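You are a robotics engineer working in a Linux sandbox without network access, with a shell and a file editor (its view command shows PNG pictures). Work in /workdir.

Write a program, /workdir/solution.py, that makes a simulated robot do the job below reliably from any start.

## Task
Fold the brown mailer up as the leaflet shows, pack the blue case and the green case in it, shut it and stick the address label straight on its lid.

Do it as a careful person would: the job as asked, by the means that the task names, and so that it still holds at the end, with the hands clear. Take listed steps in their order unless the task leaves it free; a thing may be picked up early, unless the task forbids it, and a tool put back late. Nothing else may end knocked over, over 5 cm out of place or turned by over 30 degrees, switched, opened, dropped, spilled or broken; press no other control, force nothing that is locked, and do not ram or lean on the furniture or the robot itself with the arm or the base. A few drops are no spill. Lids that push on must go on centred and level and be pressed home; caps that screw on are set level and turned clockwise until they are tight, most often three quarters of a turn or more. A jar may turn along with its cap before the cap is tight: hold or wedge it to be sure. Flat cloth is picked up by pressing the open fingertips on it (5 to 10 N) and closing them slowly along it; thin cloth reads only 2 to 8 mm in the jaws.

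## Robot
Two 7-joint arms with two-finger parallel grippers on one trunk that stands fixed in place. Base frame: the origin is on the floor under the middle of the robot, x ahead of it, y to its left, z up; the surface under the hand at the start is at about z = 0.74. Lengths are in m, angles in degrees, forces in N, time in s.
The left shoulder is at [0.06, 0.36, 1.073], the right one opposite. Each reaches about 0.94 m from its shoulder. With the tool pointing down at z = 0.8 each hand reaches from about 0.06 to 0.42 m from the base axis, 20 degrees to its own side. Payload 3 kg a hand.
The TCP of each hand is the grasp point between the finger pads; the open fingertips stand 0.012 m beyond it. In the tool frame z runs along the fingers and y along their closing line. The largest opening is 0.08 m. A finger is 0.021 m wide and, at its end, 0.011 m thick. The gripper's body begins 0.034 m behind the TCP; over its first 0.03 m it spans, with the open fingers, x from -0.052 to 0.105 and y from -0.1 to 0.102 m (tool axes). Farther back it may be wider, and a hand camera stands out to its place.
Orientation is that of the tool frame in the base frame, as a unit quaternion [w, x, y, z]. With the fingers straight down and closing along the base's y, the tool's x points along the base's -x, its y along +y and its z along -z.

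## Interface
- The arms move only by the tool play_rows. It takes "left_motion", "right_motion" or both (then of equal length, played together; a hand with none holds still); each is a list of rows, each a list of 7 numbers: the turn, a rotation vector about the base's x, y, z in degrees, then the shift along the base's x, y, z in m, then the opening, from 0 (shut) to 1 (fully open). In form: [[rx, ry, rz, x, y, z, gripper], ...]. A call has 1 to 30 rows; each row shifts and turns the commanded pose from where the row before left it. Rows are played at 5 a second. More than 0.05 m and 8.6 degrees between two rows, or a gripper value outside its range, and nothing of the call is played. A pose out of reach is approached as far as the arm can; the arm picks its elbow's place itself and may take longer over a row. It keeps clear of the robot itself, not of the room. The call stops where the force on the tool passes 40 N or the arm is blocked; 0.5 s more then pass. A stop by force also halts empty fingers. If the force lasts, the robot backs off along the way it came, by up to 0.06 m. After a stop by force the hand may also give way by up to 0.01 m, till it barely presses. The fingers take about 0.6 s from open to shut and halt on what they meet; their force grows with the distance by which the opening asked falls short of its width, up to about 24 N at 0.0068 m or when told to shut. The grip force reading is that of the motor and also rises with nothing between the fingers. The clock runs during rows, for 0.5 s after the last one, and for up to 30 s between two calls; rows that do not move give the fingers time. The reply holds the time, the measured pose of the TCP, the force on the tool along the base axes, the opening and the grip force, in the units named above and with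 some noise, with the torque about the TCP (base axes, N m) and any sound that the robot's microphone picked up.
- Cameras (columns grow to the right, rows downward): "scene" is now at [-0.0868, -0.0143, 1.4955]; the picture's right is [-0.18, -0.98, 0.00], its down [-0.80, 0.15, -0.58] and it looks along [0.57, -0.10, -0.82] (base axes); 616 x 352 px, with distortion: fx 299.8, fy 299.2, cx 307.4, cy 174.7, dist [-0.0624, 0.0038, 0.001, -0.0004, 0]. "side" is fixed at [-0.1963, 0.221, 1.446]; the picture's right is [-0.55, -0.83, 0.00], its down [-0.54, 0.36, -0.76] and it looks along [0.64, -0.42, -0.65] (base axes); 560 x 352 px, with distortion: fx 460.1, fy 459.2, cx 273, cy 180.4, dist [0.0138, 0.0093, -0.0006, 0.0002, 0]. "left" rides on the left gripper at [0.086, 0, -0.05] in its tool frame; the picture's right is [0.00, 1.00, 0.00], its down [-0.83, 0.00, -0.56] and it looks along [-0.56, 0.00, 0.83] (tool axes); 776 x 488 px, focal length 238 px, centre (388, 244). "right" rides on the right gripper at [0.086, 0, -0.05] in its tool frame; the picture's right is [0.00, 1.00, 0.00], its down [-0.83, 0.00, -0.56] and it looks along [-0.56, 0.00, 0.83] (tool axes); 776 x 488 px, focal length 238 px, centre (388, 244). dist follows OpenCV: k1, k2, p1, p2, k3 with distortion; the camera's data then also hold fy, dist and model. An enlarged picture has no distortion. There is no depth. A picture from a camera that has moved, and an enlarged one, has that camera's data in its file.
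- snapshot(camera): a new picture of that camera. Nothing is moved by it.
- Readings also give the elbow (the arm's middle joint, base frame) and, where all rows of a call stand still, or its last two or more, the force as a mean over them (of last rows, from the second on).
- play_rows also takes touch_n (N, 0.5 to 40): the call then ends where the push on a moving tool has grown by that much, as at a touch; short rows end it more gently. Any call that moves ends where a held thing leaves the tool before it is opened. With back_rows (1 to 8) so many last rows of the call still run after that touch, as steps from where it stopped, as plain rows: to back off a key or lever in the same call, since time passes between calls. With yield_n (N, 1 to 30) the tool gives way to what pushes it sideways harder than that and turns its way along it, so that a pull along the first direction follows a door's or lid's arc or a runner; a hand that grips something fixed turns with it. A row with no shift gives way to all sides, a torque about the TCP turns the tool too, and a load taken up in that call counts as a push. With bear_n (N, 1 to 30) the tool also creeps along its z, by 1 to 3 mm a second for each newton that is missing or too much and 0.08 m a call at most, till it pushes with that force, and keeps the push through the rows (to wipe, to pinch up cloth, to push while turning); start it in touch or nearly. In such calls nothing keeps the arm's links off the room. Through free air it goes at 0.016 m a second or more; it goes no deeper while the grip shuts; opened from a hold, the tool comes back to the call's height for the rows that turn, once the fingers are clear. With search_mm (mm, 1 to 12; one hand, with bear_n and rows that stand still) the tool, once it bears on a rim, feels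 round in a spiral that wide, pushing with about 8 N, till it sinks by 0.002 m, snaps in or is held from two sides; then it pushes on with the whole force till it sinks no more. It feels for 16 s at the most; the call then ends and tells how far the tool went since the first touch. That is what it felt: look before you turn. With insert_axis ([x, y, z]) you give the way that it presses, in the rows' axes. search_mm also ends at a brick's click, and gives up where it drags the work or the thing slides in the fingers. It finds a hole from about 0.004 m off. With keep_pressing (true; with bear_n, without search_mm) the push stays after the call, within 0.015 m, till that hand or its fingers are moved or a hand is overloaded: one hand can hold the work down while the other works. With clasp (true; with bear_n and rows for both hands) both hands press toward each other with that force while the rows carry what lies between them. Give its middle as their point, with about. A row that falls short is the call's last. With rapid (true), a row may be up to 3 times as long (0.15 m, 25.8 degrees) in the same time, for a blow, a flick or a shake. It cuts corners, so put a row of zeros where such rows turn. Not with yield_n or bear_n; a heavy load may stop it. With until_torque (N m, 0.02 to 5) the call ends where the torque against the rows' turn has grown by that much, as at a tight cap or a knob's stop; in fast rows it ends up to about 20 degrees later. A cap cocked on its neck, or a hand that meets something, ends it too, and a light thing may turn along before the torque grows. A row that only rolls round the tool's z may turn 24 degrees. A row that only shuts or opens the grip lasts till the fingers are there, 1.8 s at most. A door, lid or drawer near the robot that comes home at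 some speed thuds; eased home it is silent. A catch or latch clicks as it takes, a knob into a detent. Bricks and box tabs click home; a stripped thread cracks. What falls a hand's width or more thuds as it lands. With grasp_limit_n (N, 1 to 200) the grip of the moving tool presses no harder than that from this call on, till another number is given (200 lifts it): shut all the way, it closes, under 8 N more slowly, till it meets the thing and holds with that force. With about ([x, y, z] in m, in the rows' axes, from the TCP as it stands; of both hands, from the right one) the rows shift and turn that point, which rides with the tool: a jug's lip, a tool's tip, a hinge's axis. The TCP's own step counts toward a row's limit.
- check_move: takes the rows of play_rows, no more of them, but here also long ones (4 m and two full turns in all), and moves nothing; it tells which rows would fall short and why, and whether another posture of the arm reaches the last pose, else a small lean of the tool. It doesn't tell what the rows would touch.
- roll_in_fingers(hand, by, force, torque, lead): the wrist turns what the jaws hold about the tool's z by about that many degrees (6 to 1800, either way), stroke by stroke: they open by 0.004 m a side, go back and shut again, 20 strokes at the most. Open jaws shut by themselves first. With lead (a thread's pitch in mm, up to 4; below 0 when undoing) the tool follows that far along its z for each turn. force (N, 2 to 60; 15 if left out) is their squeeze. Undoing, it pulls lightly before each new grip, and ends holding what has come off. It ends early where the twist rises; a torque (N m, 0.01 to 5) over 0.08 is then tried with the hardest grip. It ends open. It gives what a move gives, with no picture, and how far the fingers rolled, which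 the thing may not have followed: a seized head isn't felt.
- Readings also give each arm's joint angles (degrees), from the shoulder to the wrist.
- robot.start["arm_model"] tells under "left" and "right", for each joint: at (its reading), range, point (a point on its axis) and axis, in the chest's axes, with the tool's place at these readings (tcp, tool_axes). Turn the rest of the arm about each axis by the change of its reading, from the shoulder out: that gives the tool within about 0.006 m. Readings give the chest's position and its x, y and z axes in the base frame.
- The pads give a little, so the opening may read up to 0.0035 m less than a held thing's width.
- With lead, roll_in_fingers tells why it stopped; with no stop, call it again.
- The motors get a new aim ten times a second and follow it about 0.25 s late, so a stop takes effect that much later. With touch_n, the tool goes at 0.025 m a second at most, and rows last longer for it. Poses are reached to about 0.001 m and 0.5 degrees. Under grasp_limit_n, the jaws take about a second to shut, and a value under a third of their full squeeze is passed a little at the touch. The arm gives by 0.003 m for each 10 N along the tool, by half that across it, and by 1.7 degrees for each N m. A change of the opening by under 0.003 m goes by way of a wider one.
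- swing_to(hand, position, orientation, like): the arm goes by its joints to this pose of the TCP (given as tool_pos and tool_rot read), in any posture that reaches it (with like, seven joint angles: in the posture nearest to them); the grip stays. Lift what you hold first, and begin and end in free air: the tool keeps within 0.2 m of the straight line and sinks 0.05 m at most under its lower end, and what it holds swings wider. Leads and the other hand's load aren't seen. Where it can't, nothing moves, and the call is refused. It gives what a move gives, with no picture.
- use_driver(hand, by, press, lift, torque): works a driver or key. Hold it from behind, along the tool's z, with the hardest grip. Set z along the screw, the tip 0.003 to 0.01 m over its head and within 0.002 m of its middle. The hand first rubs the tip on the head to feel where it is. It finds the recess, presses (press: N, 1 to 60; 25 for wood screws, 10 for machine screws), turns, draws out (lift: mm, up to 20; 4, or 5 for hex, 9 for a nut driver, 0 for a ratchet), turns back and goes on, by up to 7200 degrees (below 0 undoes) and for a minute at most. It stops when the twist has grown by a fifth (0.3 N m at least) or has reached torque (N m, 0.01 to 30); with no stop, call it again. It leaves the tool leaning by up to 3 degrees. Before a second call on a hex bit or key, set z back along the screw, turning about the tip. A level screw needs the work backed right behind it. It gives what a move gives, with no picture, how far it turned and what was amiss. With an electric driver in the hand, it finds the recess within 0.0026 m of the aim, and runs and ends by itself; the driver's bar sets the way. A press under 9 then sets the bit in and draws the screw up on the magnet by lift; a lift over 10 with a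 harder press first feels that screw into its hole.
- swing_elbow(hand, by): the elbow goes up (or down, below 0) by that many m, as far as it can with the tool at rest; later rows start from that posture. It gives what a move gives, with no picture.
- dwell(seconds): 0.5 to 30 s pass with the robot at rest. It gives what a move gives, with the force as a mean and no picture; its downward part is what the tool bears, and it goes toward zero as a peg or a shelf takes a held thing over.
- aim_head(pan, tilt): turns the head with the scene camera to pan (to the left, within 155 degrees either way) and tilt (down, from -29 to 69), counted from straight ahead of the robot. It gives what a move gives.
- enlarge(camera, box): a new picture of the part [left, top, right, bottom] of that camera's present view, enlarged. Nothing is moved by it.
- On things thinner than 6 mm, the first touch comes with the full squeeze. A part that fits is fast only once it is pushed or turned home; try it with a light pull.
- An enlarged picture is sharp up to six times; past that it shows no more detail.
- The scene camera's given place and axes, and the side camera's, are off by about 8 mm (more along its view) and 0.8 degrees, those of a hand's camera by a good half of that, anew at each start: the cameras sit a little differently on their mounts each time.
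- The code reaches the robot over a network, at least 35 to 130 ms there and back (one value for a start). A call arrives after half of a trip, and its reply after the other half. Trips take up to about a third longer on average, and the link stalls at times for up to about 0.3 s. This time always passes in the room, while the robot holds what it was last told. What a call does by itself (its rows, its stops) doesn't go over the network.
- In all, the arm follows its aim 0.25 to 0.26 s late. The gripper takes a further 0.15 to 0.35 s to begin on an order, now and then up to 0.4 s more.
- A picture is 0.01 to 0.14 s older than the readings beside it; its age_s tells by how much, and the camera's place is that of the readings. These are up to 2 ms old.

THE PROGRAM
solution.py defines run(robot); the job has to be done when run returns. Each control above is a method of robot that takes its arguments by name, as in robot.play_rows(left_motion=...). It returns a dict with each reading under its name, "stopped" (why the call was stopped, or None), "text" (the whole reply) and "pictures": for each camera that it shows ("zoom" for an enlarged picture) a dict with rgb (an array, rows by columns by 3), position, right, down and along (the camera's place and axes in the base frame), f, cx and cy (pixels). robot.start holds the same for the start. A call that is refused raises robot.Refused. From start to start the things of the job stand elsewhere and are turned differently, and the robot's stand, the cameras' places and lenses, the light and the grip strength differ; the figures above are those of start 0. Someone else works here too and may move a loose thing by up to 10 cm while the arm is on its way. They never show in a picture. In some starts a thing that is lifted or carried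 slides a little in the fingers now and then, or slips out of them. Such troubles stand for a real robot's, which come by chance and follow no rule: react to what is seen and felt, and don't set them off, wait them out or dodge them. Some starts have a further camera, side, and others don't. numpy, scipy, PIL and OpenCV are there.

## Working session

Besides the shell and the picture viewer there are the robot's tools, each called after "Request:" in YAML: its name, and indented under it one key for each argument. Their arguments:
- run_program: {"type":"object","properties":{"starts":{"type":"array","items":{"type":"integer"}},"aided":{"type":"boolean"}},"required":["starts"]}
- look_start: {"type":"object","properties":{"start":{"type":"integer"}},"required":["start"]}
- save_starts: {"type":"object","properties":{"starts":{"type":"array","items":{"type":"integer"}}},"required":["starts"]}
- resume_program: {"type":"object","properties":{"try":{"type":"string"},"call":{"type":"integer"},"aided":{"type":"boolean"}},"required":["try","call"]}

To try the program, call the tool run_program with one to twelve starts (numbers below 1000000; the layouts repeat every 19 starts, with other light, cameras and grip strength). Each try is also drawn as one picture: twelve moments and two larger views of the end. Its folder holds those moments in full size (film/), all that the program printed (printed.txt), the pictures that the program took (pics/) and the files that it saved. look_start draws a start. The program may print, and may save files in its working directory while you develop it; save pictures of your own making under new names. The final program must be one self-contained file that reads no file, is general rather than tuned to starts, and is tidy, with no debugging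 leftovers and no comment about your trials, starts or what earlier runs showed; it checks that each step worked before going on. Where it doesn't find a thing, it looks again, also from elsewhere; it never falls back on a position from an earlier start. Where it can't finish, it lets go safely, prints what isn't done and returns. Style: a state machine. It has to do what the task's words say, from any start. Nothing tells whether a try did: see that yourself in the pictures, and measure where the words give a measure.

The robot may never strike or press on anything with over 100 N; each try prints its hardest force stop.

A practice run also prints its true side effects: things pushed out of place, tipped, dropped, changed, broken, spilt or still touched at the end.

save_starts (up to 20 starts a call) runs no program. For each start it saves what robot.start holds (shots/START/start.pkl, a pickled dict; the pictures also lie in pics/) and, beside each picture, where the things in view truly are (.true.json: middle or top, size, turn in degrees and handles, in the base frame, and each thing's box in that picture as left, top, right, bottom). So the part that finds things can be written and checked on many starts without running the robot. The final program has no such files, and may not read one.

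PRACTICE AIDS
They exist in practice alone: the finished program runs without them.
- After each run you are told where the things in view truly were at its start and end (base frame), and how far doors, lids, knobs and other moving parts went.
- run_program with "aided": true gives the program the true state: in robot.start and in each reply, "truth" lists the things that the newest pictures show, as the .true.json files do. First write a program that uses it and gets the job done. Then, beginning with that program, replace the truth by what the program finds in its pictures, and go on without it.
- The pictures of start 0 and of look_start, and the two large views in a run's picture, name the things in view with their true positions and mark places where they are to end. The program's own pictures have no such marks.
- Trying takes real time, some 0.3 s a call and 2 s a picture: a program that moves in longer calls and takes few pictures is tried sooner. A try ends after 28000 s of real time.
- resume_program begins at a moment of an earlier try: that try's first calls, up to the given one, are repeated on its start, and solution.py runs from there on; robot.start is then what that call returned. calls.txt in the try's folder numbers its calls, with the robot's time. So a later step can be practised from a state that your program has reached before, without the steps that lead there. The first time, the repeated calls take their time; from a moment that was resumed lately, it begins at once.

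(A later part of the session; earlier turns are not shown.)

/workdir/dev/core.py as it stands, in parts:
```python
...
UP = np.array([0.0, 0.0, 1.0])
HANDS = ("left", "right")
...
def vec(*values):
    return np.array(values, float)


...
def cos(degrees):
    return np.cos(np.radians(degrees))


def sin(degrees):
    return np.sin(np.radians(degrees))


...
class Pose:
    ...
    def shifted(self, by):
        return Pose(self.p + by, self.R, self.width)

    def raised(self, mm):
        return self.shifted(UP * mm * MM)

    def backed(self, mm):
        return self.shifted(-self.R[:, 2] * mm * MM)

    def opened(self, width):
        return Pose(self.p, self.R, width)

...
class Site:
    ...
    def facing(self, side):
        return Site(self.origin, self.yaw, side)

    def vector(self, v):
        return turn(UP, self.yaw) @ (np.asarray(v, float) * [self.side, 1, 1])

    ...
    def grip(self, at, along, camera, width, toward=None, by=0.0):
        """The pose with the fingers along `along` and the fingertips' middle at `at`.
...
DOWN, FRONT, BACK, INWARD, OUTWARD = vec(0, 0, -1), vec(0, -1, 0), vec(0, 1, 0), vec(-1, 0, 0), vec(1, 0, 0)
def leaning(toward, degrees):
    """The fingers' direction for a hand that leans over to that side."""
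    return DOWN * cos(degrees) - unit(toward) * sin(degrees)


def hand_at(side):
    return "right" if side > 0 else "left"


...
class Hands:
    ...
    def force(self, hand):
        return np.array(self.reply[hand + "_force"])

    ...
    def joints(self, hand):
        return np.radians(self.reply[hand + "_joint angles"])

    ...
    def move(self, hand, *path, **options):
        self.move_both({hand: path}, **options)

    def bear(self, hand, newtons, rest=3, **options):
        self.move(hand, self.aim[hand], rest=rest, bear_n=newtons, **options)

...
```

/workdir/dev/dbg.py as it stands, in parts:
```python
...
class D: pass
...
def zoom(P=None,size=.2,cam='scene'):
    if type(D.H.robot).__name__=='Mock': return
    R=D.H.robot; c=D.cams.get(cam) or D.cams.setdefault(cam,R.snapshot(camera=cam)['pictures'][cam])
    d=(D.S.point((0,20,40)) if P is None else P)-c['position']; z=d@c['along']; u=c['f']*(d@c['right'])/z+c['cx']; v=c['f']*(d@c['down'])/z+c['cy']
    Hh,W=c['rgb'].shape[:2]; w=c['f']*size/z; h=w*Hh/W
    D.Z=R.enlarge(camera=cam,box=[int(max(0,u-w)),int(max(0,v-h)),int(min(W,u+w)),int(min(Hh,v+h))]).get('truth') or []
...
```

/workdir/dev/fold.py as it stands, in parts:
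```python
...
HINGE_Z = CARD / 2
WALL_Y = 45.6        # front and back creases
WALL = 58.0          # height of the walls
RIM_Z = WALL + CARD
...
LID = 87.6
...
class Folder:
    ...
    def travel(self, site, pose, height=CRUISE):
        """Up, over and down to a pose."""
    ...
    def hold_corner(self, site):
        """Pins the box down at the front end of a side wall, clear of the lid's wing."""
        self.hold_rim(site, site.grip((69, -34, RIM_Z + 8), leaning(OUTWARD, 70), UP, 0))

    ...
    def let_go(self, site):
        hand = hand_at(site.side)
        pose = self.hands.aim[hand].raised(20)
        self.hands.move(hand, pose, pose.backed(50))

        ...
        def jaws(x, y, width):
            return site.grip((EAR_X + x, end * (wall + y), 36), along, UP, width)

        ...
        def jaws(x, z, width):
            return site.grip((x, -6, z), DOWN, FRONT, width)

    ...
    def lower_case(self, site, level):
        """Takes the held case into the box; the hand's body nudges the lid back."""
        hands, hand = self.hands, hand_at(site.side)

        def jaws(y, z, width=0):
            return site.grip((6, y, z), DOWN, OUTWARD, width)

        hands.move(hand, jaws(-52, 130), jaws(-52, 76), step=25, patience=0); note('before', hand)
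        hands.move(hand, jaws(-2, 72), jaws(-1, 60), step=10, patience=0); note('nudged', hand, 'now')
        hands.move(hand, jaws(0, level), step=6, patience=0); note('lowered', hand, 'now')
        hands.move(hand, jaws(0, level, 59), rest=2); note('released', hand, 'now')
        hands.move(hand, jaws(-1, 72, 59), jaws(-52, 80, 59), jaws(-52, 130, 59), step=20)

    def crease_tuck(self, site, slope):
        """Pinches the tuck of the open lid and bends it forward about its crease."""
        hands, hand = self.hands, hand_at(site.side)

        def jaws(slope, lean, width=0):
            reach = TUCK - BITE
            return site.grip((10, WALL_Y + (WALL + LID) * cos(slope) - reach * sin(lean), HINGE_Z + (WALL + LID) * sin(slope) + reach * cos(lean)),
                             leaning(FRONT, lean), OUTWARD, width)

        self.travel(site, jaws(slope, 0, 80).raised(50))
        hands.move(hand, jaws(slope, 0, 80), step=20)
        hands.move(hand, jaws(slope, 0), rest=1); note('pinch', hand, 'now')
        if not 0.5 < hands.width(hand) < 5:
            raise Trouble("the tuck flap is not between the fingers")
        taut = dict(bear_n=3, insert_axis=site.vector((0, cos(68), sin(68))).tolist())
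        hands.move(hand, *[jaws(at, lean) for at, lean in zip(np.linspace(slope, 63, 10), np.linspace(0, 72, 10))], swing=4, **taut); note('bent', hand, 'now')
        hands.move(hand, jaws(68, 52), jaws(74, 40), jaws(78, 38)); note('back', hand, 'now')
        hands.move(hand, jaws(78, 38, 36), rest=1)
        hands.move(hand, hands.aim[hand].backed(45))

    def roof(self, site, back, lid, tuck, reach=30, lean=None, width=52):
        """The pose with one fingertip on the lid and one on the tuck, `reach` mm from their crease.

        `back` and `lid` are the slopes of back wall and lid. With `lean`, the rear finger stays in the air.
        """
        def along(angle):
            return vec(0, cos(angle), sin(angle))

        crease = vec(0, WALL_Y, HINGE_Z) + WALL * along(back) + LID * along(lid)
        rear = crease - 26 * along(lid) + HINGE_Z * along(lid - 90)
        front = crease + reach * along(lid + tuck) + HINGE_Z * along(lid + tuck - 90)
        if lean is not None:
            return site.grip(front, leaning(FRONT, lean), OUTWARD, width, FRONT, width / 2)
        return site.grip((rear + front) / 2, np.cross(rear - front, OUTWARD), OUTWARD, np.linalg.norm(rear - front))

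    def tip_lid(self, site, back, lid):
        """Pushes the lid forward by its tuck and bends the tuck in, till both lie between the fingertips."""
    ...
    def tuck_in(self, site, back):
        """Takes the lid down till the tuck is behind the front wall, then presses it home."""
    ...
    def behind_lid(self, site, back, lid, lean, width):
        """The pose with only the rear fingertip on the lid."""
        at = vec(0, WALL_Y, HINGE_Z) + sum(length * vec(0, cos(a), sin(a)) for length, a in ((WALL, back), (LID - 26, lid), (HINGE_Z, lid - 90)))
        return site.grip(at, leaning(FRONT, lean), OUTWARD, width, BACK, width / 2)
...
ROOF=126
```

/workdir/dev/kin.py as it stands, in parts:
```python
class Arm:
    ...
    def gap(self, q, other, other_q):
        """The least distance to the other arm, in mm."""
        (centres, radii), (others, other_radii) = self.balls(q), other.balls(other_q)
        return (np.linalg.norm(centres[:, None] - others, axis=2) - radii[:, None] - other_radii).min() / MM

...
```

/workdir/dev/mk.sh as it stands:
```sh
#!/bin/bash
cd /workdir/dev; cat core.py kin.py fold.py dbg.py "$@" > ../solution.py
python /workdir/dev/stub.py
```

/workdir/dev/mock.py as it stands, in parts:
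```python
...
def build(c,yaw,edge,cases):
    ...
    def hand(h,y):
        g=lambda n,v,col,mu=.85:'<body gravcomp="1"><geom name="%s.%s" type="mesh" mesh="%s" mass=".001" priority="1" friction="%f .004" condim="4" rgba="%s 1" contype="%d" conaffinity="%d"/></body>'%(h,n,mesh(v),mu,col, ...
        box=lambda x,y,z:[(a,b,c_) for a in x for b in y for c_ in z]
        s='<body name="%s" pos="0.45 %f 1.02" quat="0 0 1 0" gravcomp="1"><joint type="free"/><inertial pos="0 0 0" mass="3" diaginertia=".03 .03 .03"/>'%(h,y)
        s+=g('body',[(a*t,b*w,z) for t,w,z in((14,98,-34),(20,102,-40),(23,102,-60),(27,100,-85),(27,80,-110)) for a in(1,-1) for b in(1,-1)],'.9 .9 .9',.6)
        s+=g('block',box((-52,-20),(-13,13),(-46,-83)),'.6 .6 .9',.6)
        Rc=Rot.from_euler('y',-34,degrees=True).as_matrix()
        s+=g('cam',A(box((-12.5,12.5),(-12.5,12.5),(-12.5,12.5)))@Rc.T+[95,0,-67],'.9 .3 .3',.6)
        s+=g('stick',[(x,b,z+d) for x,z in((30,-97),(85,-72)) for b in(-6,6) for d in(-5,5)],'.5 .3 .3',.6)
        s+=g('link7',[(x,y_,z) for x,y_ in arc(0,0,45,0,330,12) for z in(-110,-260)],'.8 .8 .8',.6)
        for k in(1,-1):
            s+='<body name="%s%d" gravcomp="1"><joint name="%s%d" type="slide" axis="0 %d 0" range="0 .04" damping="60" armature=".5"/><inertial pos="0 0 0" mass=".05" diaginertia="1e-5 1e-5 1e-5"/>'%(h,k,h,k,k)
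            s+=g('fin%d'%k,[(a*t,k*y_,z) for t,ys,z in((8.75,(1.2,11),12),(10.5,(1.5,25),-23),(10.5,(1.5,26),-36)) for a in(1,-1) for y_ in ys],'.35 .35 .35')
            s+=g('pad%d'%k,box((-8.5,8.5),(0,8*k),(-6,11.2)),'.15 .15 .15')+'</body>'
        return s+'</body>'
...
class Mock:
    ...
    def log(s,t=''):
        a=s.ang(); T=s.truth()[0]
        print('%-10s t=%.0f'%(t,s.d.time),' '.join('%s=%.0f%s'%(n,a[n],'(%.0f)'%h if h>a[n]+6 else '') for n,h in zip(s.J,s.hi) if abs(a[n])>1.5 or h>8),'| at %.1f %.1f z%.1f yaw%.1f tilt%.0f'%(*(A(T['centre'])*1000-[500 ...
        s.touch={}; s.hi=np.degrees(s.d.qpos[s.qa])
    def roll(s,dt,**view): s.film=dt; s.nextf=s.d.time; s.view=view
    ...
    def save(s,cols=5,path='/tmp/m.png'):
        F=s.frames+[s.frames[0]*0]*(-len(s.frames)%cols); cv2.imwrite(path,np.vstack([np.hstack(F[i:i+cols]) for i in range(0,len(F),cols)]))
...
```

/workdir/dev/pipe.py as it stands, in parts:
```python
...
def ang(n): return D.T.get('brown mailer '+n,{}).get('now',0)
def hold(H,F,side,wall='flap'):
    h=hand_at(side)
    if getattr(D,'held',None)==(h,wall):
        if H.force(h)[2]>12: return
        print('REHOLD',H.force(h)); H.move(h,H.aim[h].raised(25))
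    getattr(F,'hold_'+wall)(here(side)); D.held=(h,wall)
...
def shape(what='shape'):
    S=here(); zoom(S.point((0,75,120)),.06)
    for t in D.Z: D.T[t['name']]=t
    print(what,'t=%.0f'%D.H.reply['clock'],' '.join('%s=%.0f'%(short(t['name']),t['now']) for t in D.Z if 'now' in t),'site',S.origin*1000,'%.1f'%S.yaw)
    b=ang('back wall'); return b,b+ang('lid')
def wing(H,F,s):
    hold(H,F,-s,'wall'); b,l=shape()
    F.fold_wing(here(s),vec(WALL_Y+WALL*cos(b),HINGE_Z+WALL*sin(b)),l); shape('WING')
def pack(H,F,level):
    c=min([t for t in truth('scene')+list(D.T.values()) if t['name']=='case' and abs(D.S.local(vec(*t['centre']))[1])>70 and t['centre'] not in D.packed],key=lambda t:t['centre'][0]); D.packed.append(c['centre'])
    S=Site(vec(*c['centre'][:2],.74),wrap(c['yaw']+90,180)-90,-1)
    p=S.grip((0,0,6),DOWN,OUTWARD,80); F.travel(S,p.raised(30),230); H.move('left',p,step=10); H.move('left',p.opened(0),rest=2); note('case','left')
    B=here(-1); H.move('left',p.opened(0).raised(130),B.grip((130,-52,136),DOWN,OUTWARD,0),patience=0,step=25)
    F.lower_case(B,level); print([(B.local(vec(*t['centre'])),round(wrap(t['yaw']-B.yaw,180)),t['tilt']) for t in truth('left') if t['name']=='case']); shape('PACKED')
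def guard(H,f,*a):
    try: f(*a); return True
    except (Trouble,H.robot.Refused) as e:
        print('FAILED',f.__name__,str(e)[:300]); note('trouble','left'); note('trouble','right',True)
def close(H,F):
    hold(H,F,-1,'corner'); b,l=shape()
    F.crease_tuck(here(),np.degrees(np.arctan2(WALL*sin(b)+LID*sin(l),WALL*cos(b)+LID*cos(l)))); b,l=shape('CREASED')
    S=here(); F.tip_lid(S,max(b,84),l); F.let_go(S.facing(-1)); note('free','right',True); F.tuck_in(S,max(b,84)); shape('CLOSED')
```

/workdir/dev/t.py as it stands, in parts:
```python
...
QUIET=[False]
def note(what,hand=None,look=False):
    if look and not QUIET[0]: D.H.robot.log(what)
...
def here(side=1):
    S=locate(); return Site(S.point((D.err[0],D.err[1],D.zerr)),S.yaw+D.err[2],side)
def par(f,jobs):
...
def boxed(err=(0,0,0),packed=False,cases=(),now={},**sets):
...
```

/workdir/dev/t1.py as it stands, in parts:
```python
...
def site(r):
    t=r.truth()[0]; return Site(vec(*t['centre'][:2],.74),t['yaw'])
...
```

```bash
cd /workdir/dev; python - <<'E'
s=open('fold.py').read()
s=s.replace("site.grip((69, -34, RIM_Z + 8), leaning(OUTWARD, 70), UP, 0)","site.grip((69, -34, RIM_Z + 8), leaning(OUTWARD, 74), UP, 0)")
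s=s.replace("return site.grip((6, y, z), DOWN, OUTWARD, width)","return site.grip((26, y, z), DOWN, OUTWARD, width)")
s=s.replace("return site.grip((10, WALL_Y + (WALL + LID) * cos(slope)","return site.grip((36, WALL_Y + (WALL + LID) * cos(slope)")
s=s.replace("crease = vec(0, WALL_Y, HINGE_Z) + WALL * along(back)","crease = vec(36, WALL_Y, HINGE_Z) + WALL * along(back)")
s=s.replace("at = vec(0, WALL_Y, HINGE_Z) + sum(","at = vec(36, WALL_Y, HINGE_Z) + sum(")
s=s.replace("site.vector((0, cos(68), sin(68)))","site.vector((0, cos(62), sin(62)))").replace("zip(np.linspace(slope, 63, 10), np.linspace(0, 72, 10))","zip(np.linspace(slope, 53, 10), np.linspace(0, 56, 10))")
s=s.replace("hands.move(hand, jaws(68, 52), jaws(74, 40), jaws(78, 38))","hands.move(hand, jaws(64, 42), jaws(74, 38), jaws(78, 38))")
s=s.replace("""hands.move(hand, jaws(-52, 130), jaws(-52, 76), step=25, patience=0); note('before', hand)""","""hands.move(hand, jaws(-52, 130), jaws(-52, 76), step=25, patience=0); note('before', hand); probe(hand, site)""")
s=s.replace("""        hands.move(hand, jaws(slope, 0, 80), step=20)
""","""        hands.move(hand, jaws(slope, 0, 80), step=20); probe(hand, site)
""")
open('fold.py','w').write(s)
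s=open('pipe.py').read()
s=s.replace("p=S.grip((0,0,6),DOWN,OUTWARD,80); F.travel(S,p.raised(30),230)","p=S.grip((22,0,6),DOWN,OUTWARD,80); F.travel(S,p.raised(30),230)")
open('pipe.py','w').write(s)
s=open('dbg.py').read()
s+='''def probe(hand,site):
    H=D.H; R=H.robot
    if not hasattr(R,'check_move') or getattr(D,'probed',None)==hand: return
    D.probed=hand; o=HANDS[hand=='left']; print('GAP now',H.arms[hand].gap(H.joints(hand),H.arms[o],H.joints(o)))
    try: print('PROBE',R.check_move(**{hand+'_motion':[[0,0,0,*(site.vector(INWARD)*.01),H.aim[hand].width/80]]*10})['text'][:500])
    except R.Refused as e: print('PROBE refused',str(e)[:400])
'''
open('dbg.py','w').write(s)
E
cat > t14.py <<'E'
exec(open('/workdir/dev/t.py').read())
def f(err,film=False,kw={}):
    r,H,F=boxed(err,packed=True,**{**dict(rw=100,lw=100),**kw}); QUIET[0]=False
    F.hold_corner(here(-1))
    if film: r.roll(film,az=-90,el=0,size=.34,at=(.53,0,.86)); r.nextf+=3
    try:
        a=shape(); b,l=a['bw'],a['bw']+a['lid']
        F.crease_tuck(here(),np.degrees(np.arctan2(WALL*sin(b)+LID*sin(l),WALL*cos(b)+LID*cos(l)))); r.log('creased')
        a=shape(); S=here(); F.tip_lid(S,max(a['bw'],0),a['bw']+a['lid']); F.let_go(S.facing(-1)); r.log('free'); F.tuck_in(S,a['bw']); r.log('end')
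    finally:
        if r.frames: r.frames=r.frames[:30]; r.save(6)
par(f,eval(sys.argv[1]))
E
time python t14.py "[((0,0,0),1.1),((3,3,2),)]"
```

```text
((0, 0, 0), 1.1) pinch      t=13 fw=85 bw=71 lid=9 tuck=10 rw=100 lw=100 | at -0.0 0.1 z0.1 yaw0.2 tilt0  | Lfin-lwt:8 Rpad-tuck:7
bent       t=17 fw=85 bw=54(71) lid=-0(9) tuck=87 rw=100 lw=100 | at 0.8 0.3 z0.0 yaw0.5 tilt0  | Rpad-tuck:12 Lfin-lwt:7
back       t=18 fw=85 bw=68 lid=16 tuck=44(87) rw=100 lw=100 | at 0.3 0.1 z0.2 yaw0.2 tilt0  | Rpad-tuck:11 Lfin-lwt:7
creased    t=20 fw=85 bw=65 lid=7(16) tuck=44 rw=100 lw=100 | at 0.3 0.1 z0.1 yaw0.2 tilt0  | Lfin-lwt:6 Rpad-tuck:0
tipped     t=27 fw=86 bw=68 lid=49 tuck=53 rw=100 lw=100 | at 0.3 0.2 z0.1 yaw0.2 tilt0  | Lfin-lwt:6 Rfin-tuck:1
bent       t=30 fw=86 bw=56(68) lid=76 tuck=77 rw=100 lw=100 | at 0.5 0.3 z0.0 yaw0.3 tilt0  | Rfin-tuck:2 Lfin-lwt:6
roof       t=32 fw=86 bw=53 lid=81 tuck=84 rw=100 lw=100 | at 2.8 1.7 z0.0 yaw2.0 tilt0  | Rfin-tuck:7 Lfin-lwt:13 Rpad-tuck:1
free       t=33 fw=86 bw=69 lid=78(85) tuck=54(84) rw=100 lw=100 | at 30.1 4.5 z-0.0 yaw8.8 tilt0  | Rfin-tuck:6 Lfin-lwt:12
146        t=35 fw=86 bw=70 lid=90 tuck=55 rw=100 lw=100 | at 30.3 4.9 z0.1 yaw8.8 tilt0  | Rfin-tuck:2
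in         t=36 fw=86 bw=70 lid=94 tuck=48(55) rw=100 lw=100 | at 30.3 4.9 z0.0 yaw8.8 tilt0  | Rfin-tuck:25
168        t=40 fw=86 bw=71 lid=98 tuck=32(48) rw=100 lw=100 | at 12.3 5.4 z0.1 yaw3.9 tilt0  | Rfin-tuck:31 Rfin-lid:6
178        t=42 fw=86 bw=71 lid=106 tuck=3(32) rw=100 lw=100 | at 12.1 5.4 z-0.0 yaw3.9 tilt0  | Rfin-lid:12
home       t=44 fw=86 bw=71 lid=105 tuck=8 rw=100 lw=100 | at 12.1 5.4 z-0.0 yaw3.9 tilt0  | Rfin-lid:12
end        t=46 fw=86 bw=71 lid=56(105) tuck=37 rw=100 lw=100 | at 1.1 4.9 z-0.0 yaw-1.3 tilt0  | Rfin-lid:8 Rfin-tuck:0
((3, 3, 2),) pinch      t=13 fw=85 bw=71 lid=7 tuck=12 rw=100 lw=100 | at 0.6 0.3 z0.0 yaw0.5 tilt0  | Lfin-lwt:16 Rpad-tuck:10
bent       t=17 fw=85 bw=54(71) lid=-2(9) tuck=88 rw=100 lw=100 | at 1.7 0.6 z0.0 yaw1.1 tilt0  | Rpad-tuck:15 Lfin-lwt:13
back       t=18 fw=85 bw=68 lid=14 tuck=46(88) rw=100 lw=100 | at 0.8 0.0 z0.1 yaw0.4 tilt0  | Rpad-tuck:14 Lfin-lwt:13
creased    t=20 fw=85 bw=68 lid=8(14) tuck=45 rw=100 lw=100 | at 0.8 0.0 z0.1 yaw0.4 tilt0  | Rpad-tuck:0 Lfin-lwt:13
tipped     t=26 fw=86 bw=68 lid=47 tuck=56 rw=100 lw=100 | at 0.7 0.1 z0.1 yaw0.3 tilt0  | Lfin-lwt:13 Rfin-tuck:2
bent       t=29 fw=86 bw=56(68) lid=75 tuck=76 rw=100 lw=100 | at 2.2 1.3 z0.0 yaw1.8 tilt0  | Rfin-tuck:4 Lfin-lwt:13
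roof       t=32 fw=86 bw=54 lid=80 tuck=85 rw=100 lw=100 | at 3.7 2.0 z0.1 yaw2.7 tilt0  | Rfin-tuck:7 Lfin-lwt:11
free       t=33 fw=86 bw=69 lid=77(84) tuck=55(85) rw=100 lw=100 | at 29.9 5.4 z-0.0 yaw9.6 tilt0  | Rfin-tuck:6 Lfin-lwt:8
146        t=35 fw=86 bw=70 lid=90 tuck=55 rw=100 lw=100 | at 29.9 5.8 z0.1 yaw9.5 tilt0  | Rfin-tuck:2
in         t=36 fw=86 bw=70 lid=94 tuck=47(55) rw=100 lw=100 | at 29.9 5.8 z0.0 yaw9.5 tilt0  | Rfin-tuck:25
168        t=40 fw=86 bw=71 lid=97 tuck=35(47) rw=100 lw=100 | at 11.7 5.3 z0.0 yaw4.8 tilt0  | Rfin-tuck:28 Rfin-lid:5
178        t=42 fw=86 bw=71 lid=105 tuck=7(35) rw=100 lw=100 | at 11.7 5.3 z-0.0 yaw4.8 tilt0  | Rfin-lid:11
home       t=44 fw=86 bw=71 lid=104 tuck=10 rw=100 lw=100 | at 11.7 5.3 z-0.0 yaw4.8 tilt0  | Rfin-lid:11
end        t=46 fw=86 bw=71 lid=56(104) tuck=37 rw=100 lw=100 | at 1.5 4.6 z-0.0 yaw0.2 tilt0  | Rfin-lid:8 Rfin-tuck:0
real	0m56.228s
user	1m38.918s
sys	0m0.320s
```

```bash
cd /workdir/dev; python - <<'E'
s=open('fold.py').read()
a=s.index("    def roof(self"); b=s.index("WING=((")
s=s[:a]+'''    def roof(self, site, back, lid, tuck, lean=None, rear=False):
        """The pose with one fingertip on the lid and one on the tuck; `back` and `lid` are the slopes of back wall and lid.

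        With `lean`, only one of them touches.
        """
        def along(angle):
            return vec(0, cos(angle), sin(angle))

        ridge = vec(36, WALL_Y, HINGE_Z) + WALL * along(back) + LID * along(lid)
        behind = ridge - REAR * along(lid) + HINGE_Z * along(lid - 90)
        before = ridge + REACH * along(lid + tuck) + HINGE_Z * along(lid + tuck - 90)
        if lean is not None:
            return site.grip(behind if rear else before, leaning(FRONT, lean), OUTWARD, 52, BACK if rear else FRONT, 26)
        return site.grip((behind + before) / 2, np.cross(behind - before, OUTWARD), OUTWARD, np.linalg.norm(behind - before))

    def tip_lid(self, site, back, lid, tuck):
        """Pushes the lid forward by its tuck and bends the tuck in, till both lie between the fingertips."""
        hands, hand = self.hands, hand_at(site.side)
        start = self.roof(site, back, lid - 8, tuck, -25)
        hands.move(hand, hands.aim[hand].raised(45).opened(52), start.raised(45), start.raised(8))
        hands.move(hand, *[self.roof(site, back, *stage) for stage in ((lid - 2, tuck, -25), (back + LAM - 8, tuck + 8, -25), (back + LAM - 2, tuck + 18, -22))], step=7); note('tipped', hand, 'now')
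        hands.move(hand, *[self.roof(site, back, back + LAM, *stage) for stage in ((76, -16), (87, -8), (97, 0), (107, 4))], step=5, swing=4); note('bent', hand, 'now')
        hands.move(hand, self.roof(site, back, back + LAM, 110), self.roof(site, back, back + LAM + 3, ROOF), rest=2); note('roof', hand, 'now')

    def tuck_in(self, site, back):
        """Takes the lid down till the tuck is behind the front wall, then presses it home."""
        hands, hand = self.hands, hand_at(site.side)
        hands.move(hand, *[self.roof(site, back, lid, ROOF) for lid in np.linspace(back + LAM + 3, 144, 8)], step=5, swing=3); note('146', hand, 'now')
        hands.move(hand, *[self.roof(site, back, lid, ROOF) for lid in (150, 155)], step=4, swing=3); note('in', hand, 'now')
        hands.move(hand, *[self.roof(site, back, lid, 90, lean, True) for lid, lean in ((158, 30), (162, 18), (168, 3), (173, -6), (178, -12))], step=4, swing=3); note('178', hand, 'now')
        hands.bear(hand, 8, rest=8, insert_axis=DOWN.tolist()); note('home', hand, 'now')
        hands.move(hand, hands.aim[hand].raised(15), step=4)
        hands.move(hand, hands.aim[hand].raised(60))
'''+s[b:]+"REACH=33\nREAR=28\nLAM=28\n"
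open('fold.py','w').write(s)
s=open('mock.py').read()
s=s.replace("g=lambda n,v,col,mu=.85:","g=lambda n,v,col,mu=MU[0]:").replace("P={}  #","MU=[.85]\nP={}  #")
open('mock.py','w').write(s)
E
cat > t13.py <<'E'
exec(open('/workdir/dev/t.py').read())
import mock
def f(err,film=False,kw={},G={},mu=.85):
    globals().update(G); mock.MU[0]=mu
    r,H,F=boxed(err,packed=True,**{**dict(rw=100,lw=100,bw=68,lid=8,tuck=45),**kw}); QUIET[0]=film is False
    F.hold_corner(here(-1)); F.travel(here(),here().grip((0,0,230),DOWN,OUTWARD,52))
    if film: r.roll(film,az=-90,el=0,size=.28,at=(.5,0,.84)); r.nextf+=3
    try:
        a=shape(); S=here(); F.tip_lid(S,a['bw'],a['bw']+a['lid'],a['tuck']); F.let_go(S.facing(-1)); r.log('free'); F.tuck_in(S,a['bw']); r.log('end')
    finally:
        if r.frames: r.frames=r.frames[-24:]; r.save(6)
UPR=dict(bw=76,lid=4,now=dict(bw=88))
par(f,eval(sys.argv[1]))
E
time python t13.py "[((0,0,0),1.),((0,0,0),0,UPR)]"
```

```text
((0, 0, 0), 1.0) tipped     t=16 fw=85 bw=68 lid=28 tuck=58 rw=100 lw=100 | at -0.2 0.1 z0.0 yaw0.1 tilt0  | Lfin-lwt:6 Rfin-tuck:1
bent       t=18 fw=85 bw=55(68) lid=50 tuck=80 rw=100 lw=100 | at 0.0 0.2 z0.0 yaw0.3 tilt0  | Rfin-tuck:2 Lfin-lwt:6
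roof       t=20 fw=85 bw=54 lid=55 tuck=95 rw=100 lw=100 | at 0.2 0.3 z0.0 yaw0.4 tilt0  | Rfin-tuck:3 Lfin-lwt:6 Rpad-lid:5 Rpad-tuck:1
free       t=21 fw=85 bw=53 lid=62 tuck=84(95) rw=100 lw=100 | at 0.5 0.3 z4.0 yaw0.4 tilt5  | Rfin-tuck:2 Rpad-tuck:1 Lfin-lwt:6
146        t=26 fw=85 bw=70 lid=88 tuck=60(84) rw=100 lw=100 | at 29.5 1.4 z-0.0 yaw2.3 tilt0  | Rfin-tuck:5 Rpad-lid:1
in         t=27 fw=85 bw=70 lid=92 tuck=51(60) rw=100 lw=100 | at 30.4 1.7 z0.0 yaw2.4 tilt0  | Rfin-tuck:28
178        t=32 fw=86 bw=71 lid=105 tuck=8(51) rw=100 lw=100 | at 12.3 1.7 z-0.0 yaw-0.6 tilt0  | Rfin-tuck:35 Rfin-lid:7
home       t=34 fw=86 bw=71 lid=104 tuck=12 rw=100 lw=100 | at 12.3 1.7 z-0.0 yaw-0.6 tilt0  | Rfin-lid:6
end        t=36 fw=86 bw=71 lid=55(104) tuck=40 rw=100 lw=100 | at -0.9 2.1 z0.0 yaw-4.8 tilt0  | Rfin-lid:5 Rfin-tuck:0
((0, 0, 0), 0, {'bw': 76, 'lid': 4, 'now': {'bw': 88}}) tipped     t=16 fw=85 bw=87 lid=27 tuck=58 rw=100 lw=100 | at -0.3 0.1 z0.0 yaw0.1 tilt0  | Lfin-lwt:7 Rfin-tuck:1
bent       t=18 fw=85 bw=87 lid=29 tuck=100 rw=100 lw=100 | at 0.4 0.5 z0.0 yaw0.6 tilt0  | Rfin-tuck:4 Lfin-lwt:7 Rpad-tuck:2
roof       t=20 fw=85 bw=86 lid=34 tuck=116 rw=100 lw=100 | at 2.5 1.6 z0.0 yaw2.0 tilt0  | Rfin-tuck:3 Rpad-tuck:8 Lfin-lwt:13 Rpad-lid:8
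free       t=21 fw=85 bw=86 lid=36 tuck=112 rw=100 lw=100 | at 6.6 1.1 z0.1 yaw1.7 tilt0  | Rpad-tuck:6 Lfin-lwt:12 Rpad-lid:6
146        t=24 fw=85 bw=86 lid=61 tuck=108 rw=100 lw=100 | at 8.9 0.7 z-0.0 yaw0.3 tilt0  | Rpad-lid:4 Rpad-tuck:5 Rfin-tuck:0
in         t=26 fw=85 bw=87 lid=69 tuck=106 rw=100 lw=100 | at 10.2 0.7 z0.1 yaw0.3 tilt0  | Rpad-lid:2 Rfin-tuck:1 Rpad-tuck:4 Rfin-fw:2
178        t=30 fw=84 bw=88 lid=90 tuck=88(107) rw=100 lw=100 | at -4.2 0.6 z-0.0 yaw-1.3 tilt0  | Rfin-fw:9 Rfin-tuck:2 Rpad-tuck:5 Rpad-lid:4 Rfin-lid:6
home       t=33 fw=84 bw=88 lid=96 tuck=83 rw=100 lw=100 | at -4.2 0.6 z-0.0 yaw-1.3 tilt0  | Rfin-lid:5
end        t=35 fw=84 bw=88 lid=92 tuck=86 rw=100 lw=100 | at -4.2 0.6 z-0.0 yaw-1.3 tilt0  | Rfin-lid:5
real	0m51.708s
user	1m24.461s
sys	0m0.539s
```

```bash
cd /workdir/dev; python - <<'E'
s=open('pipe.py').read()
a=s.index("def close(")
s=s[:a]+'''def upright(H,F,log=True):
    S=here(); p=lambda y,z=47:S.grip((30,y+6,z),leaning(BACK,45),BACK,0)
    F.travel(S,p(95,60),240); H.move('right',p(70),step=10)
    for y in ((62,58,54,51,48,46,44) if log else (44,)):
        H.move('right',p(y),step=4,rest=2); note('push%d'%y,'right','now' if y in(54,48,44) else False)
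        if abs(H.force('right')[0])>12: break
    H.move('right',p(75),step=8); H.move('right',p(110,70)); return shape('UPRIGHT')
def close(H,F):
    hold(H,F,-1,'corner'); b,l=shape()
    F.crease_tuck(here(),np.degrees(np.arctan2(WALL*sin(b)+LID*sin(l),WALL*cos(b)+LID*cos(l)))); b,l=shape('CREASED')
    if b<82: b,l=upright(H,F,False)
    S=here(); F.travel(S,S.grip((36,60,240),DOWN,OUTWARD,52)); F.tip_lid(S,b,l,ang('tuck flap')); F.let_go(S.facing(-1)); note('free','right',True); F.tuck_in(S,b); shape('CLOSED')
'''
open('pipe.py','w').write(s)
s=open('fold.py').read()
s=s.replace("zip(np.linspace(slope, 53, 10), np.linspace(0, 56, 10))","zip(np.linspace(slope, 56, 10), np.linspace(0, 66, 10))").replace("hands.move(hand, jaws(64, 42), jaws(74, 38)","hands.move(hand, jaws(64, 48), jaws(74, 40)")
open('fold.py','w').write(s)
E
cat > e29.py <<'E'
def main(H,F,S):
    D.packed=[]; H.move('right',H.aim['right'].raised(90)); shape()
    hold(H,F,-1,'wall')
    if not guard(H,upright,H,F): H.move('right',H.aim['right'].backed(40))
    wing(H,F,1); F.let_go(S.facing(-1))
    wing(H,F,-1); zoom()
    for level in (34,38):
        if not guard(H,pack,H,F,level): H.move('left',H.aim['left'].opened(60),H.aim['left'].opened(60).raised(100)); break
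    zoom(); F.let_go(S.facing(1)); H.move('left',H.aim['left'].shifted(vec(0,.15,.05)))
    close(H,F); note('END','right',True)
E
./mk.sh pipe.py e29.py
```

```text
stub ok 84 ["TROUBLE the tuck flap is not between the fingers ['']"]
```

Request:
resume_program:
  try: "051_start8"
  call: 300
  aided: true

```text
start 8: the program ran to its end; ended at 586 s after 149 calls; force stops 1, the hardest at 40 N; side effects: order box left roll is still touched; picture: runs/052_start8/film.png
truly, at the start (base frame, m): brown mailer middle [0.528, -0.121, 0.741], turned -104.0 degrees; case middle [0.734, 0.2, 0.748], turned 80.0 degrees; brown mailer inside top [0.532, -0.122, 0.743], turned -104.0 degrees; case middle [0.669, 0.064, 0.748], turned -111.0 degrees; address label middle [0.65, -0.473, 0.815], turned -63.0 degrees; brown mailer left inner wall middle [0.571, 0.051, 0.741], turned to -0.0 degrees (shut 90.0, open 0.0); guide pin middle [0.54, 0.315, 0.792], turned -90.0 degrees; brown mailer left wall top middle [0.563, 0.02, 0.741], turned to -0.0 degrees (shut 90.0, open 0.0); small black plate middle [0.655, 0.325, 0.76], turned -90.0 degrees; guide pin middle [0.49, 0.315, 0.792], turned -90.0 degrees; brown mailer left outer wall middle [0.555, -0.011, 0.741], turned to -0.0 degrees (shut 90.0, open 0.0); brown mailer left back ear middle [0.623, -0.042, 0.741], turned to 0.0 degrees (shut 90.0, open 0.0); pin block middle [0.515, 0.315, 0.752], turned -90.0 degrees; brown mailer right inner wall middle [0.486, -0.292, 0.741], turned to -0.0 degrees (shut 90.0, open 0.0); brown mailer right wall top middle [0.494, -0.261, 0.741], turned to -0.0 degrees (shut 90.0, open 0.0); brown mailer right back ear middle [0.575, -0.235, 0.741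], turned to 0.0 degrees (shut 90.0, open 0.0)
truly, at the end (base frame, m): brown mailer middle [0.415, -0.108, 0.741], turned -105.0 degrees; case middle [0.734, 0.2, 0.748], turned 80.0 degrees; brown mailer inside top [0.419, -0.109, 0.743], turned -105.0 degrees; case middle [0.418, -0.107, 0.751], turned -106.0 degrees; address label middle [0.65, -0.473, 0.815], turned -63.0 degrees; brown mailer left wall top middle [0.435, -0.031, 0.799], turned to 93.9 degrees (shut 90.0, open 0.0); brown mailer left front ear middle [0.408, -0.023, 0.771], turned to 89.4 degrees (shut 90.0, open 0.0); brown mailer left inner wall middle [0.434, -0.034, 0.771], turned to 85.4 degrees (shut 90.0, open 0.0); brown mailer left outer wall middle [0.436, -0.027, 0.771], turned to 89.8 degrees (shut 90.0, open 0.0); brown mailer left back ear middle [0.478, -0.042, 0.775], turned to 89.3 degrees (shut 90.0, open 0.0); brown mailer right wall top middle [0.395, -0.186, 0.799], turned to 93.8 degrees (shut 90.0, open 0.0); brown mailer front wall middle [0.368, -0.096, 0.77], turned to 84.2 degrees (shut 90.0, open 0.0); brown mailer right front ear middle [0.367, -0.178, 0.771], turned to 89.3 degrees (shut 90.0, open 0.0); brown mailer right outer wall middle [0.394, -0.189, 0.771], turned to 89.4 degrees (shut 90.0, open 0.0); brown mailer right inner wall middle [0.396, -0.182, 0.771], turned to 85.5 degrees (shut 90.0, open 0.0); brown mailer left lid wing middle [0.517, -0.058, 0.837], turned to 82.3 degrees (shut 90.0, open 0.0)
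truly, parts that move: brown mailer left inner wall turns from 90 (shut) to 0 (open) degrees: -0 at the start, -0 to -0 on the way, -0 at the end; brown mailer left wall top turns from 90 (shut) to 0 (open) degrees: -0 at the start, -0 to -0 on the way, -0 at the end; brown mailer left outer wall turns from 90 (shut) to 0 (open) degrees: -0 at the start, -0 to -0 on the way, -0 at the end; brown mailer left back ear turns from 90 (shut) to 0 (open) degrees: 0 at the start, 0 to 0 on the way, 0 at the end; brown mailer right inner wall turns from 90 (shut) to 0 (open) degrees: -0 at the start, -0 to -0 on the way, -0 at the end; brown mailer right wall top turns from 90 (shut) to 0 (open) degrees: -0 at the start, -0 to -0 on the way, -0 at the end; brown mailer right back ear turns from 90 (shut) to 0 (open) degrees: 0 at the start, 0 to 0 on the way, 0 at the end; brown mailer right wall top turns from 90 (shut) to 0 (open) degrees: -1.1 at the start, -1.1 to -1 on the way, -1.1 at the end
3 riw=86 row=89 rfe=89 liw=90 lwt=90 fw=83 low=89 rbe=89 lfe=89 bw=56 @[ 1. -2.  1.] 1 0
[(array([382.6, 218.5,   8. ]), 6, 0), (array([ 1. , -0.3, 11. ]), 0, 0)]
PACKED t=538 rwt=93 riw=86 row=89 rfe=89 rbe=89 fw=83 rlw=102 bw=56 lwt=90 lfe=89 liw=90 site [ 416. -107.  740.] -104.8
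travel   t=543 l p[-252.7  203.8  242. ] e[0.1 0.7 0. ] F[0.2 0.3 0.1] T[-0.5  1.9 -2. ] w79.9 q[  3  29  25  94 -14  60 -78] elbow[ 28.  31. 131.] 
case     t=548 l p[-252.4  203.2   18.1] e[0.3 0.1 0.1] F[-0.7  0.2  0.5] T[ 1.2 -0.7  2. ] w0.0 
before   t=555 l p[-25.  -51.4  88.2] e[1.  0.6 0.2] F[ 0.1  0.7 -0.2] T[-3.7  2.1  1. ] w0.0 
nudged   t=558 l p[-27.1  -1.5  73. ] e[-1.1 -0.5  1. ] F[ 0.2 -0.6  0.2] T[-1.5  1.7  1. ] w0.0  | rwt=94 riw=85 row=90 rfe=89 lwt=90 liw=90 rbe=89 fw=84 low=89 lfe=89 lbe=89 @[0. 0. 1.] 1 0
lowered  t=559 l p[-26.4  -0.1  49.9] e[-0.4 -0.1 -0.1] F[-0.4 -0.   0.6] T[ 3.4  3.  -1. ] w0.0  | rwt=94 riw=85 row=90 rfe=89 liw=90 lwt=90 fw=84 low=89 lfe=89 rbe=89 lbe=89 @[1. 0. 1.] 1 0
released t=561 l p[-25.6   0.8  50.7] e[0.4 0.8 0.7] F[ 0.9  1.9 -0.1] T[ 3.7 -2.1  8. ] w59.0  | rwt=94 riw=85 row=90 rfe=89 liw=90 lwt=90 low=89 fw=84 lfe=89 rbe=89 lbe=89 @[ 1. -1.  1.] 1 0
[(array([378.2, 228.8,   8. ]), 5, 0), (array([ 1.5,  1.7, 11. ]), -1, 0)]
PACKED t=564 rwt=94 riw=85 row=90 rfe=89 rbe=89 fw=84 rlw=102 bw=56 lwt=90 lfe=89 lid=-2 site [ 415. -108.  740.] -104.0
travel   t=572 l p[-117.4  -34.2  141.5] e[ 1.6 -0.2 -0.5] F[-1.2  0.6  0.2] T[-1.  -0.2  0. ] w0.0 q[ -3  22  28 140  89  63  22] elbow[ 25.  33. 134.] 
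hold     t=580 l p[-79.  -32.8  71.7] e[1.5 1.2 6.9] F[-0.4 -4.  23. ] T[-9.  -9.5 -1. ] w0.0 
shape t=580 lwt=94 lfe=90 low=90 liw=85 rwt=94 rfe=89 row=89 riw=86 lbe=90 fw=84 rbe=89 site [ 415. -108.  740.] -104.4
TROUBLE the right hand was stopped: stopped in row 2 (right hand): the arm was blocked (forearm on something outside); the commanded pose is now the measured one ["right joints allow a turn about the tool's z of: [200.0, -210.0]", 'the right forearm leant on something, up to 22 N', 'stops so far: 3, the hardest at 40 N', 'stopped in row 2 (right hand): the arm was blocked (forearm on something outside); the commanded pose is now the measured one']
trouble  t=586 l p[-79.4 -33.1  71.9] e[0. 0. 0.] F[ 0.3 -0.4  2.7] T[-2.2 -3.7 -3. ] w0.0 
trouble  t=586 r p[114.8 -25.3 135.1] e[0. 0. 0.] F[-0.5  0.9 -0.7] T[ 2.  -3.6  3. ] w46.1  | lwt=94 lfe=89 liw=85 low=90 lbe=89 rwt=94 fw=84 rfe=89 row=89 riw=86 llw=82 @[0. 0. 1.] -1 0
```

```bash
cd /workdir; cat runs/052_start8/printed.txt | cut -c1-250
```

```text
shape t=408 lwt=82 low=89 lfe=89 liw=98 lbe=89 llw=-0 tuck=-8 rlw=0 rwt=84 lid=9 riw=95 site [ 474. -119.  740.] -95.1
travel   t=412 l p[-114.8  -14.6  141.6] e[-0.5 -0.4 -0.4] F[ 0.4 -0.8  0.8] T[2.9 1.3 3. ] w45.8 q[  1  22  28 136 110  50  24] elbow[ 24.  32. 134.] 
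hold     t=420 l p[-76.1  -4.9  76. ] e[1.1 3.  6.7] F[-2.9 -0.8 22.4] T[59.8 -6.7  9. ] w45.8 
travel   t=428 r p[ 29.5 108.5 251.6] e[-0.5 -1.  -0.4] F[ 0.5 -0.  -0.2] T[ 1.1 -0.9  0. ] w0.0 q[  -7   36   28   84    4  105 -152] elbow[ 31. -35. 129.] 
FAILED upright the right hand was stopped: stopped in row 5 (right hand): the force on the tool passed its limit at 40 N (the readings are from after the stop); the commanded pose is now the measured one
trouble  t=430 l p[-84.4  -4.   76.4] e[0. 0. 0.] F[-1.  -0.2  2.7] T[10.4 -2.9 -3. ] w45.8 
trouble  t=430 r p[ 32.4 111.4 109.1] e[0. 0. 0.] F[ 1.6  1.4 -0.8] T[-7.8  7.2 -8. ] w7.6  | lwt=82 lbe=90 liw=98 tuck=-79 low=90 llw=-2 lfe=90 bw=74 fw=80 @[ -9. -35.   3.] -9 2
REHOLD [0.7 1.2 3.6]
travel   t=434 l p[-113.5  -13.5  142.4] e[0.8 0.6 0.4] F[-0.2 -1.1  0. ] T[0. 0. 4.] w45.8 q[  0  22  27 136  97  55  28] elbow[ 24.  32. 134.] 
hold     t=442 l p[-77.8  -5.   75.8] e[-0.6  2.9  6.8] F[-2.3  0.5 22.6] T[56.8 -3.4  3. ] w45.8 
shape t=442 lwt=84 liw=95 low=90 lfe=91 lbe=90 tuck=-69 llw=-1 fw=80 lid=2 bw=74 rlw=0 site [ 438. -115.  740.] -107.0
travel   t=450 r p[162.8 131.7 181.9] e[ 0.4  0.7 -0.1] F[ 0.4 -0.6 -0.3] T[-3.2  0.1 -1. ] w55.8 q[-31   8  18 144  80  66  30] elbow[ 18. -40. 137.] 
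pushed   t=455 r p[114.9  33.9 109.5] e[-1.1  0.4  0.8] F[1.5 1.7 0.1] T[-7.2  3.   1. ] w55.8  | lwt=89 rlw=30 liw=90 low=90 lfe=91 lbe=90 llw=-1 fw=81 rbe=89 lid=14 bw=74 @[-11. -22.   1.] -17 0
swept    t=459 r p[ 59.5  56.4 108.9] e[2.5 0.9 0.2] F[ 4.7 -0.9  1.9] T[-4.   6.1 -1. ] w56.3  | lwt=89 rlw=154 liw=90 low=90 lfe=91 lid=2 lbe=90 tuck=-74 llw=-1 rbe=89 fw=82 @[ -8. -18.   4.] -13 2
squeezed t=466 r p[ 56.9  44.6 108.5] e[-0.2 -0.4 -0.2] F[-1.2  0.7  0.1] T[-9.7  4.4 -8. ] w6.5  | rlw=172 lwt=90 liw=89 low=90 lfe=89 lid=16 lbe=89 tuck=-69 llw=-1 rwt=84 rbe=89 @[ -3. -10.   3.] -7 1
WING t=470 lwt=90 liw=89 low=90 lfe=89 lbe=89 llw=-1 rlw=102 fw=82 bw=73 lid=5 rwt=84 site [ 429. -109.  740.] -114.0
travel   t=477 r p[114.4 -14.2 141.8] e[ 0.1 -0.1 -0.2] F[-0.4  0.1  0.3] T[ 3.6 -0.6  0. ] w46.1 q[ 60  -8 -56 174 125  58  10] elbow[ 12. -40. 139.] 
hold     t=485 r p[77.1 -7.1 75.1] e[-0.1  0.8  6.6] F[ 0.1 -3.4 22.1] T[55.1  1.5  1. ] w45.7 
shape t=485 rwt=90 riw=90 row=90 rfe=90 rbe=90 lwt=90 rlw=102 lfe=89 low=89 liw=89 fw=82 site [ 428. -107.  740.] -114.0
travel   t=490 l p[-161.1  129.3  182.3] e[ 1.3 -0.3  0.3] F[1.  0.  0.5] T[-0.4  0.9  2. ] w55.8 q[-3 42 28 97 55 66 52] elbow[ 33.  34. 126.] 
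pushed   t=496 l p[-119.2   34.8  108.5] e[-3.2  1.3 -0.2] F[-3.   0.3  1.1] T[ -4.6  -2.  -12. ] w55.8  | rwt=91 llw=16 riw=89 row=90 rfe=90 rlw=102 rbe=90 fw=82 bw=73 lid=12 lbe=89 @[ 11. -26.   3.] 20 1
swept    t=499 l p[-57.4  55.  108.6] e[-0.4 -0.5 -0.1] F[-3.2 -0.4  0.8] T[ 2.1 -2.3 -4. ] w55.9  | rwt=91 llw=148 riw=88 row=90 rfe=90 lid=2 rbe=90 rlw=102 tuck=-69 lbe=89 fw=83 @[  7. -16.   5.] 13 3
squeezed t=507 l p[-56.7  46.7 108.9] e[0.4 1.7 0.2] F[2.5 0.2 0. ] T[-6.2 -8.2 13. ] w6.6  | llw=172 rwt=91 riw=88 row=90 rfe=89 lid=16 rlw=102 rbe=89 tuck=-66 lbe=89 lwt=90 @[ 4. -8.  2.] 8 1
WING t=511 rwt=92 riw=88 row=90 rfe=89 rbe=89 rlw=102 llw=101 fw=83 bw=73 lid=5 lwt=90 site [ 419. -107.  740.] -106.0
travel   t=518 l p[-254.   194.6  241.8] e[ 1.2 -0.5 -0.2] F[-0.4 -0.4  0.1] T[-2.5  1.4 -1. ] w79.9 q[  3  29  25  94 -14  60 -79] elbow[ 28.  32. 131.] 
case     t=523 l p[-255.6  194.3   17.8] e[-0.4 -0.8 -0.2] F[ 0.3 -0.2  0.1] T[ 2.6  1.8 -2. ] w50.8 
before   t=530 l p[-25.4 -52.   89.8] e[0.6 0.  1.8] F[-0.   0.5 -1. ] T[ 5.4 -0.5 -2. ] w50.8 
GAP now 63.58696583676029
PROBE every row is in reach
nudged   t=532 l p[-25.4  -1.2  73. ] e[ 0.6 -0.2  1. ] F[-0.1 -0.   0. ] T[10.6 -4.2  0. ] w50.8  | rwt=93 riw=86 row=89 rfe=89 lwt=90 rbe=89 liw=89 fw=83 low=89 lfe=89 lbe=89 @[-0.  1.  1.] 0 0
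lowered  t=534 l p[-25.    0.7  45.2] e[ 1.   0.7 -0.8] F[-0.3 -0.6 -0.3] T[ 6.3 -0.3  0. ] w50.8  | rwt=93 riw=86 row=90 rfe=89 liw=90 fw=83 lwt=90 low=89 lfe=89 rbe=89 bw=56 @[-0.  1.  1.] 0 0
released t=535 l p[-23.6  -0.7  47.4] e[ 2.4 -0.7  1.4] F[ 0.7 -1.   0.6] T[14.6  0.  -3. ] w58.7  | rwt=93 riw=86 row=89 rfe=89 liw=90 lwt=90 fw=83 low=89 rbe=89 lfe=89 bw=56 @[ 1. -2.  1.] 1 0
[(array([382.6, 218.5,   8. ]), 6, 0), (array([ 1. , -0.3, 11. ]), 0, 0)]
PACKED t=538 rwt=93 riw=86 row=89 rfe=89 rbe=89 fw=83 rlw=102 bw=56 lwt=90 lfe=89 liw=90 site [ 416. -107.  740.] -104.8
travel   t=543 l p[-252.7  203.8  242. ] e[0.1 0.7 0. ] F[0.2 0.3 0.1] T[-0.5  1.9 -2. ] w79.9 q[  3  29  25  94 -14  60 -78] elbow[ 28.  31. 131.] 
case     t=548 l p[-252.4  203.2   18.1] e[0.3 0.1 0.1] F[-0.7  0.2  0.5] T[ 1.2 -0.7  2. ] w0.0 
before   t=555 l p[-25.  -51.4  88.2] e[1.  0.6 0.2] F[ 0.1  0.7 -0.2] T[-3.7  2.1  1. ] w0.0 
nudged   t=558 l p[-27.1  -1.5  73. ] e[-1.1 -0.5  1. ] F[ 0.2 -0.6  0.2] T[-1.5  1.7  1. ] w0.0  | rwt=94 riw=85 row=90 rfe=89 lwt=90 liw=90 rbe=89 fw=84 low=89 lfe=89 lbe=89 @[0. 0. 1.] 1 0
lowered  t=559 l p[-26.4  -0.1  49.9] e[-0.4 -0.1 -0.1] F[-0.4 -0.   0.6] T[ 3.4  3.  -1. ] w0.0  | rwt=94 riw=85 row=90 rfe=89 liw=90 lwt=90 fw=84 low=89 lfe=89 rbe=89 lbe=89 @[1. 0. 1.] 1 0
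released t=561 l p[-25.6   0.8  50.7] e[0.4 0.8 0.7] F[ 0.9  1.9 -0.1] T[ 3.7 -2.1  8. ] w59.0  | rwt=94 riw=85 row=90 rfe=89 liw=90 lwt=90 low=89 fw=84 lfe=89 rbe=89 lbe=89 @[ 1. -1.  1.] 1 0
[(array([378.2, 228.8,   8. ]), 5, 0), (array([ 1.5,  1.7, 11. ]), -1, 0)]
PACKED t=564 rwt=94 riw=85 row=90 rfe=89 rbe=89 fw=84 rlw=102 bw=56 lwt=90 lfe=89 lid=-2 site [ 415. -108.  740.] -104.0
travel   t=572 l p[-117.4  -34.2  141.5] e[ 1.6 -0.2 -0.5] F[-1.2  0.6  0.2] T[-1.  -0.2  0. ] w0.0 q[ -3  22  28 140  89  63  22] elbow[ 25.  33. 134.] 
hold     t=580 l p[-79.  -32.8  71.7] e[1.5 1.2 6.9] F[-0.4 -4.  23. ] T[-9.  -9.5 -1. ] w0.0 
shape t=580 lwt=94 lfe=90 low=90 liw=85 rwt=94 rfe=89 row=89 riw=86 lbe=90 fw=84 rbe=89 site [ 415. -108.  740.] -104.4
TROUBLE the right hand was stopped: stopped in row 2 (right hand): the arm was blocked (forearm on something outside); the commanded pose is now the measured one ["right joints allow a turn about the tool's z of: [200.0, -210.0]", 'the right forearm 
trouble  t=586 l p[-79.4 -33.1  71.9] e[0. 0. 0.] F[ 0.3 -0.4  2.7] T[-2.2 -3.7 -3. ] w0.0 
trouble  t=586 r p[114.8 -25.3 135.1] e[0. 0. 0.] F[-0.5  0.9 -0.7] T[ 2.  -3.6  3. ] w46.1  | lwt=94 lfe=89 liw=85 low=90 lbe=89 rwt=94 fw=84 rfe=89 row=89 riw=86 llw=82 @[0. 0. 1.] -1 0
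```

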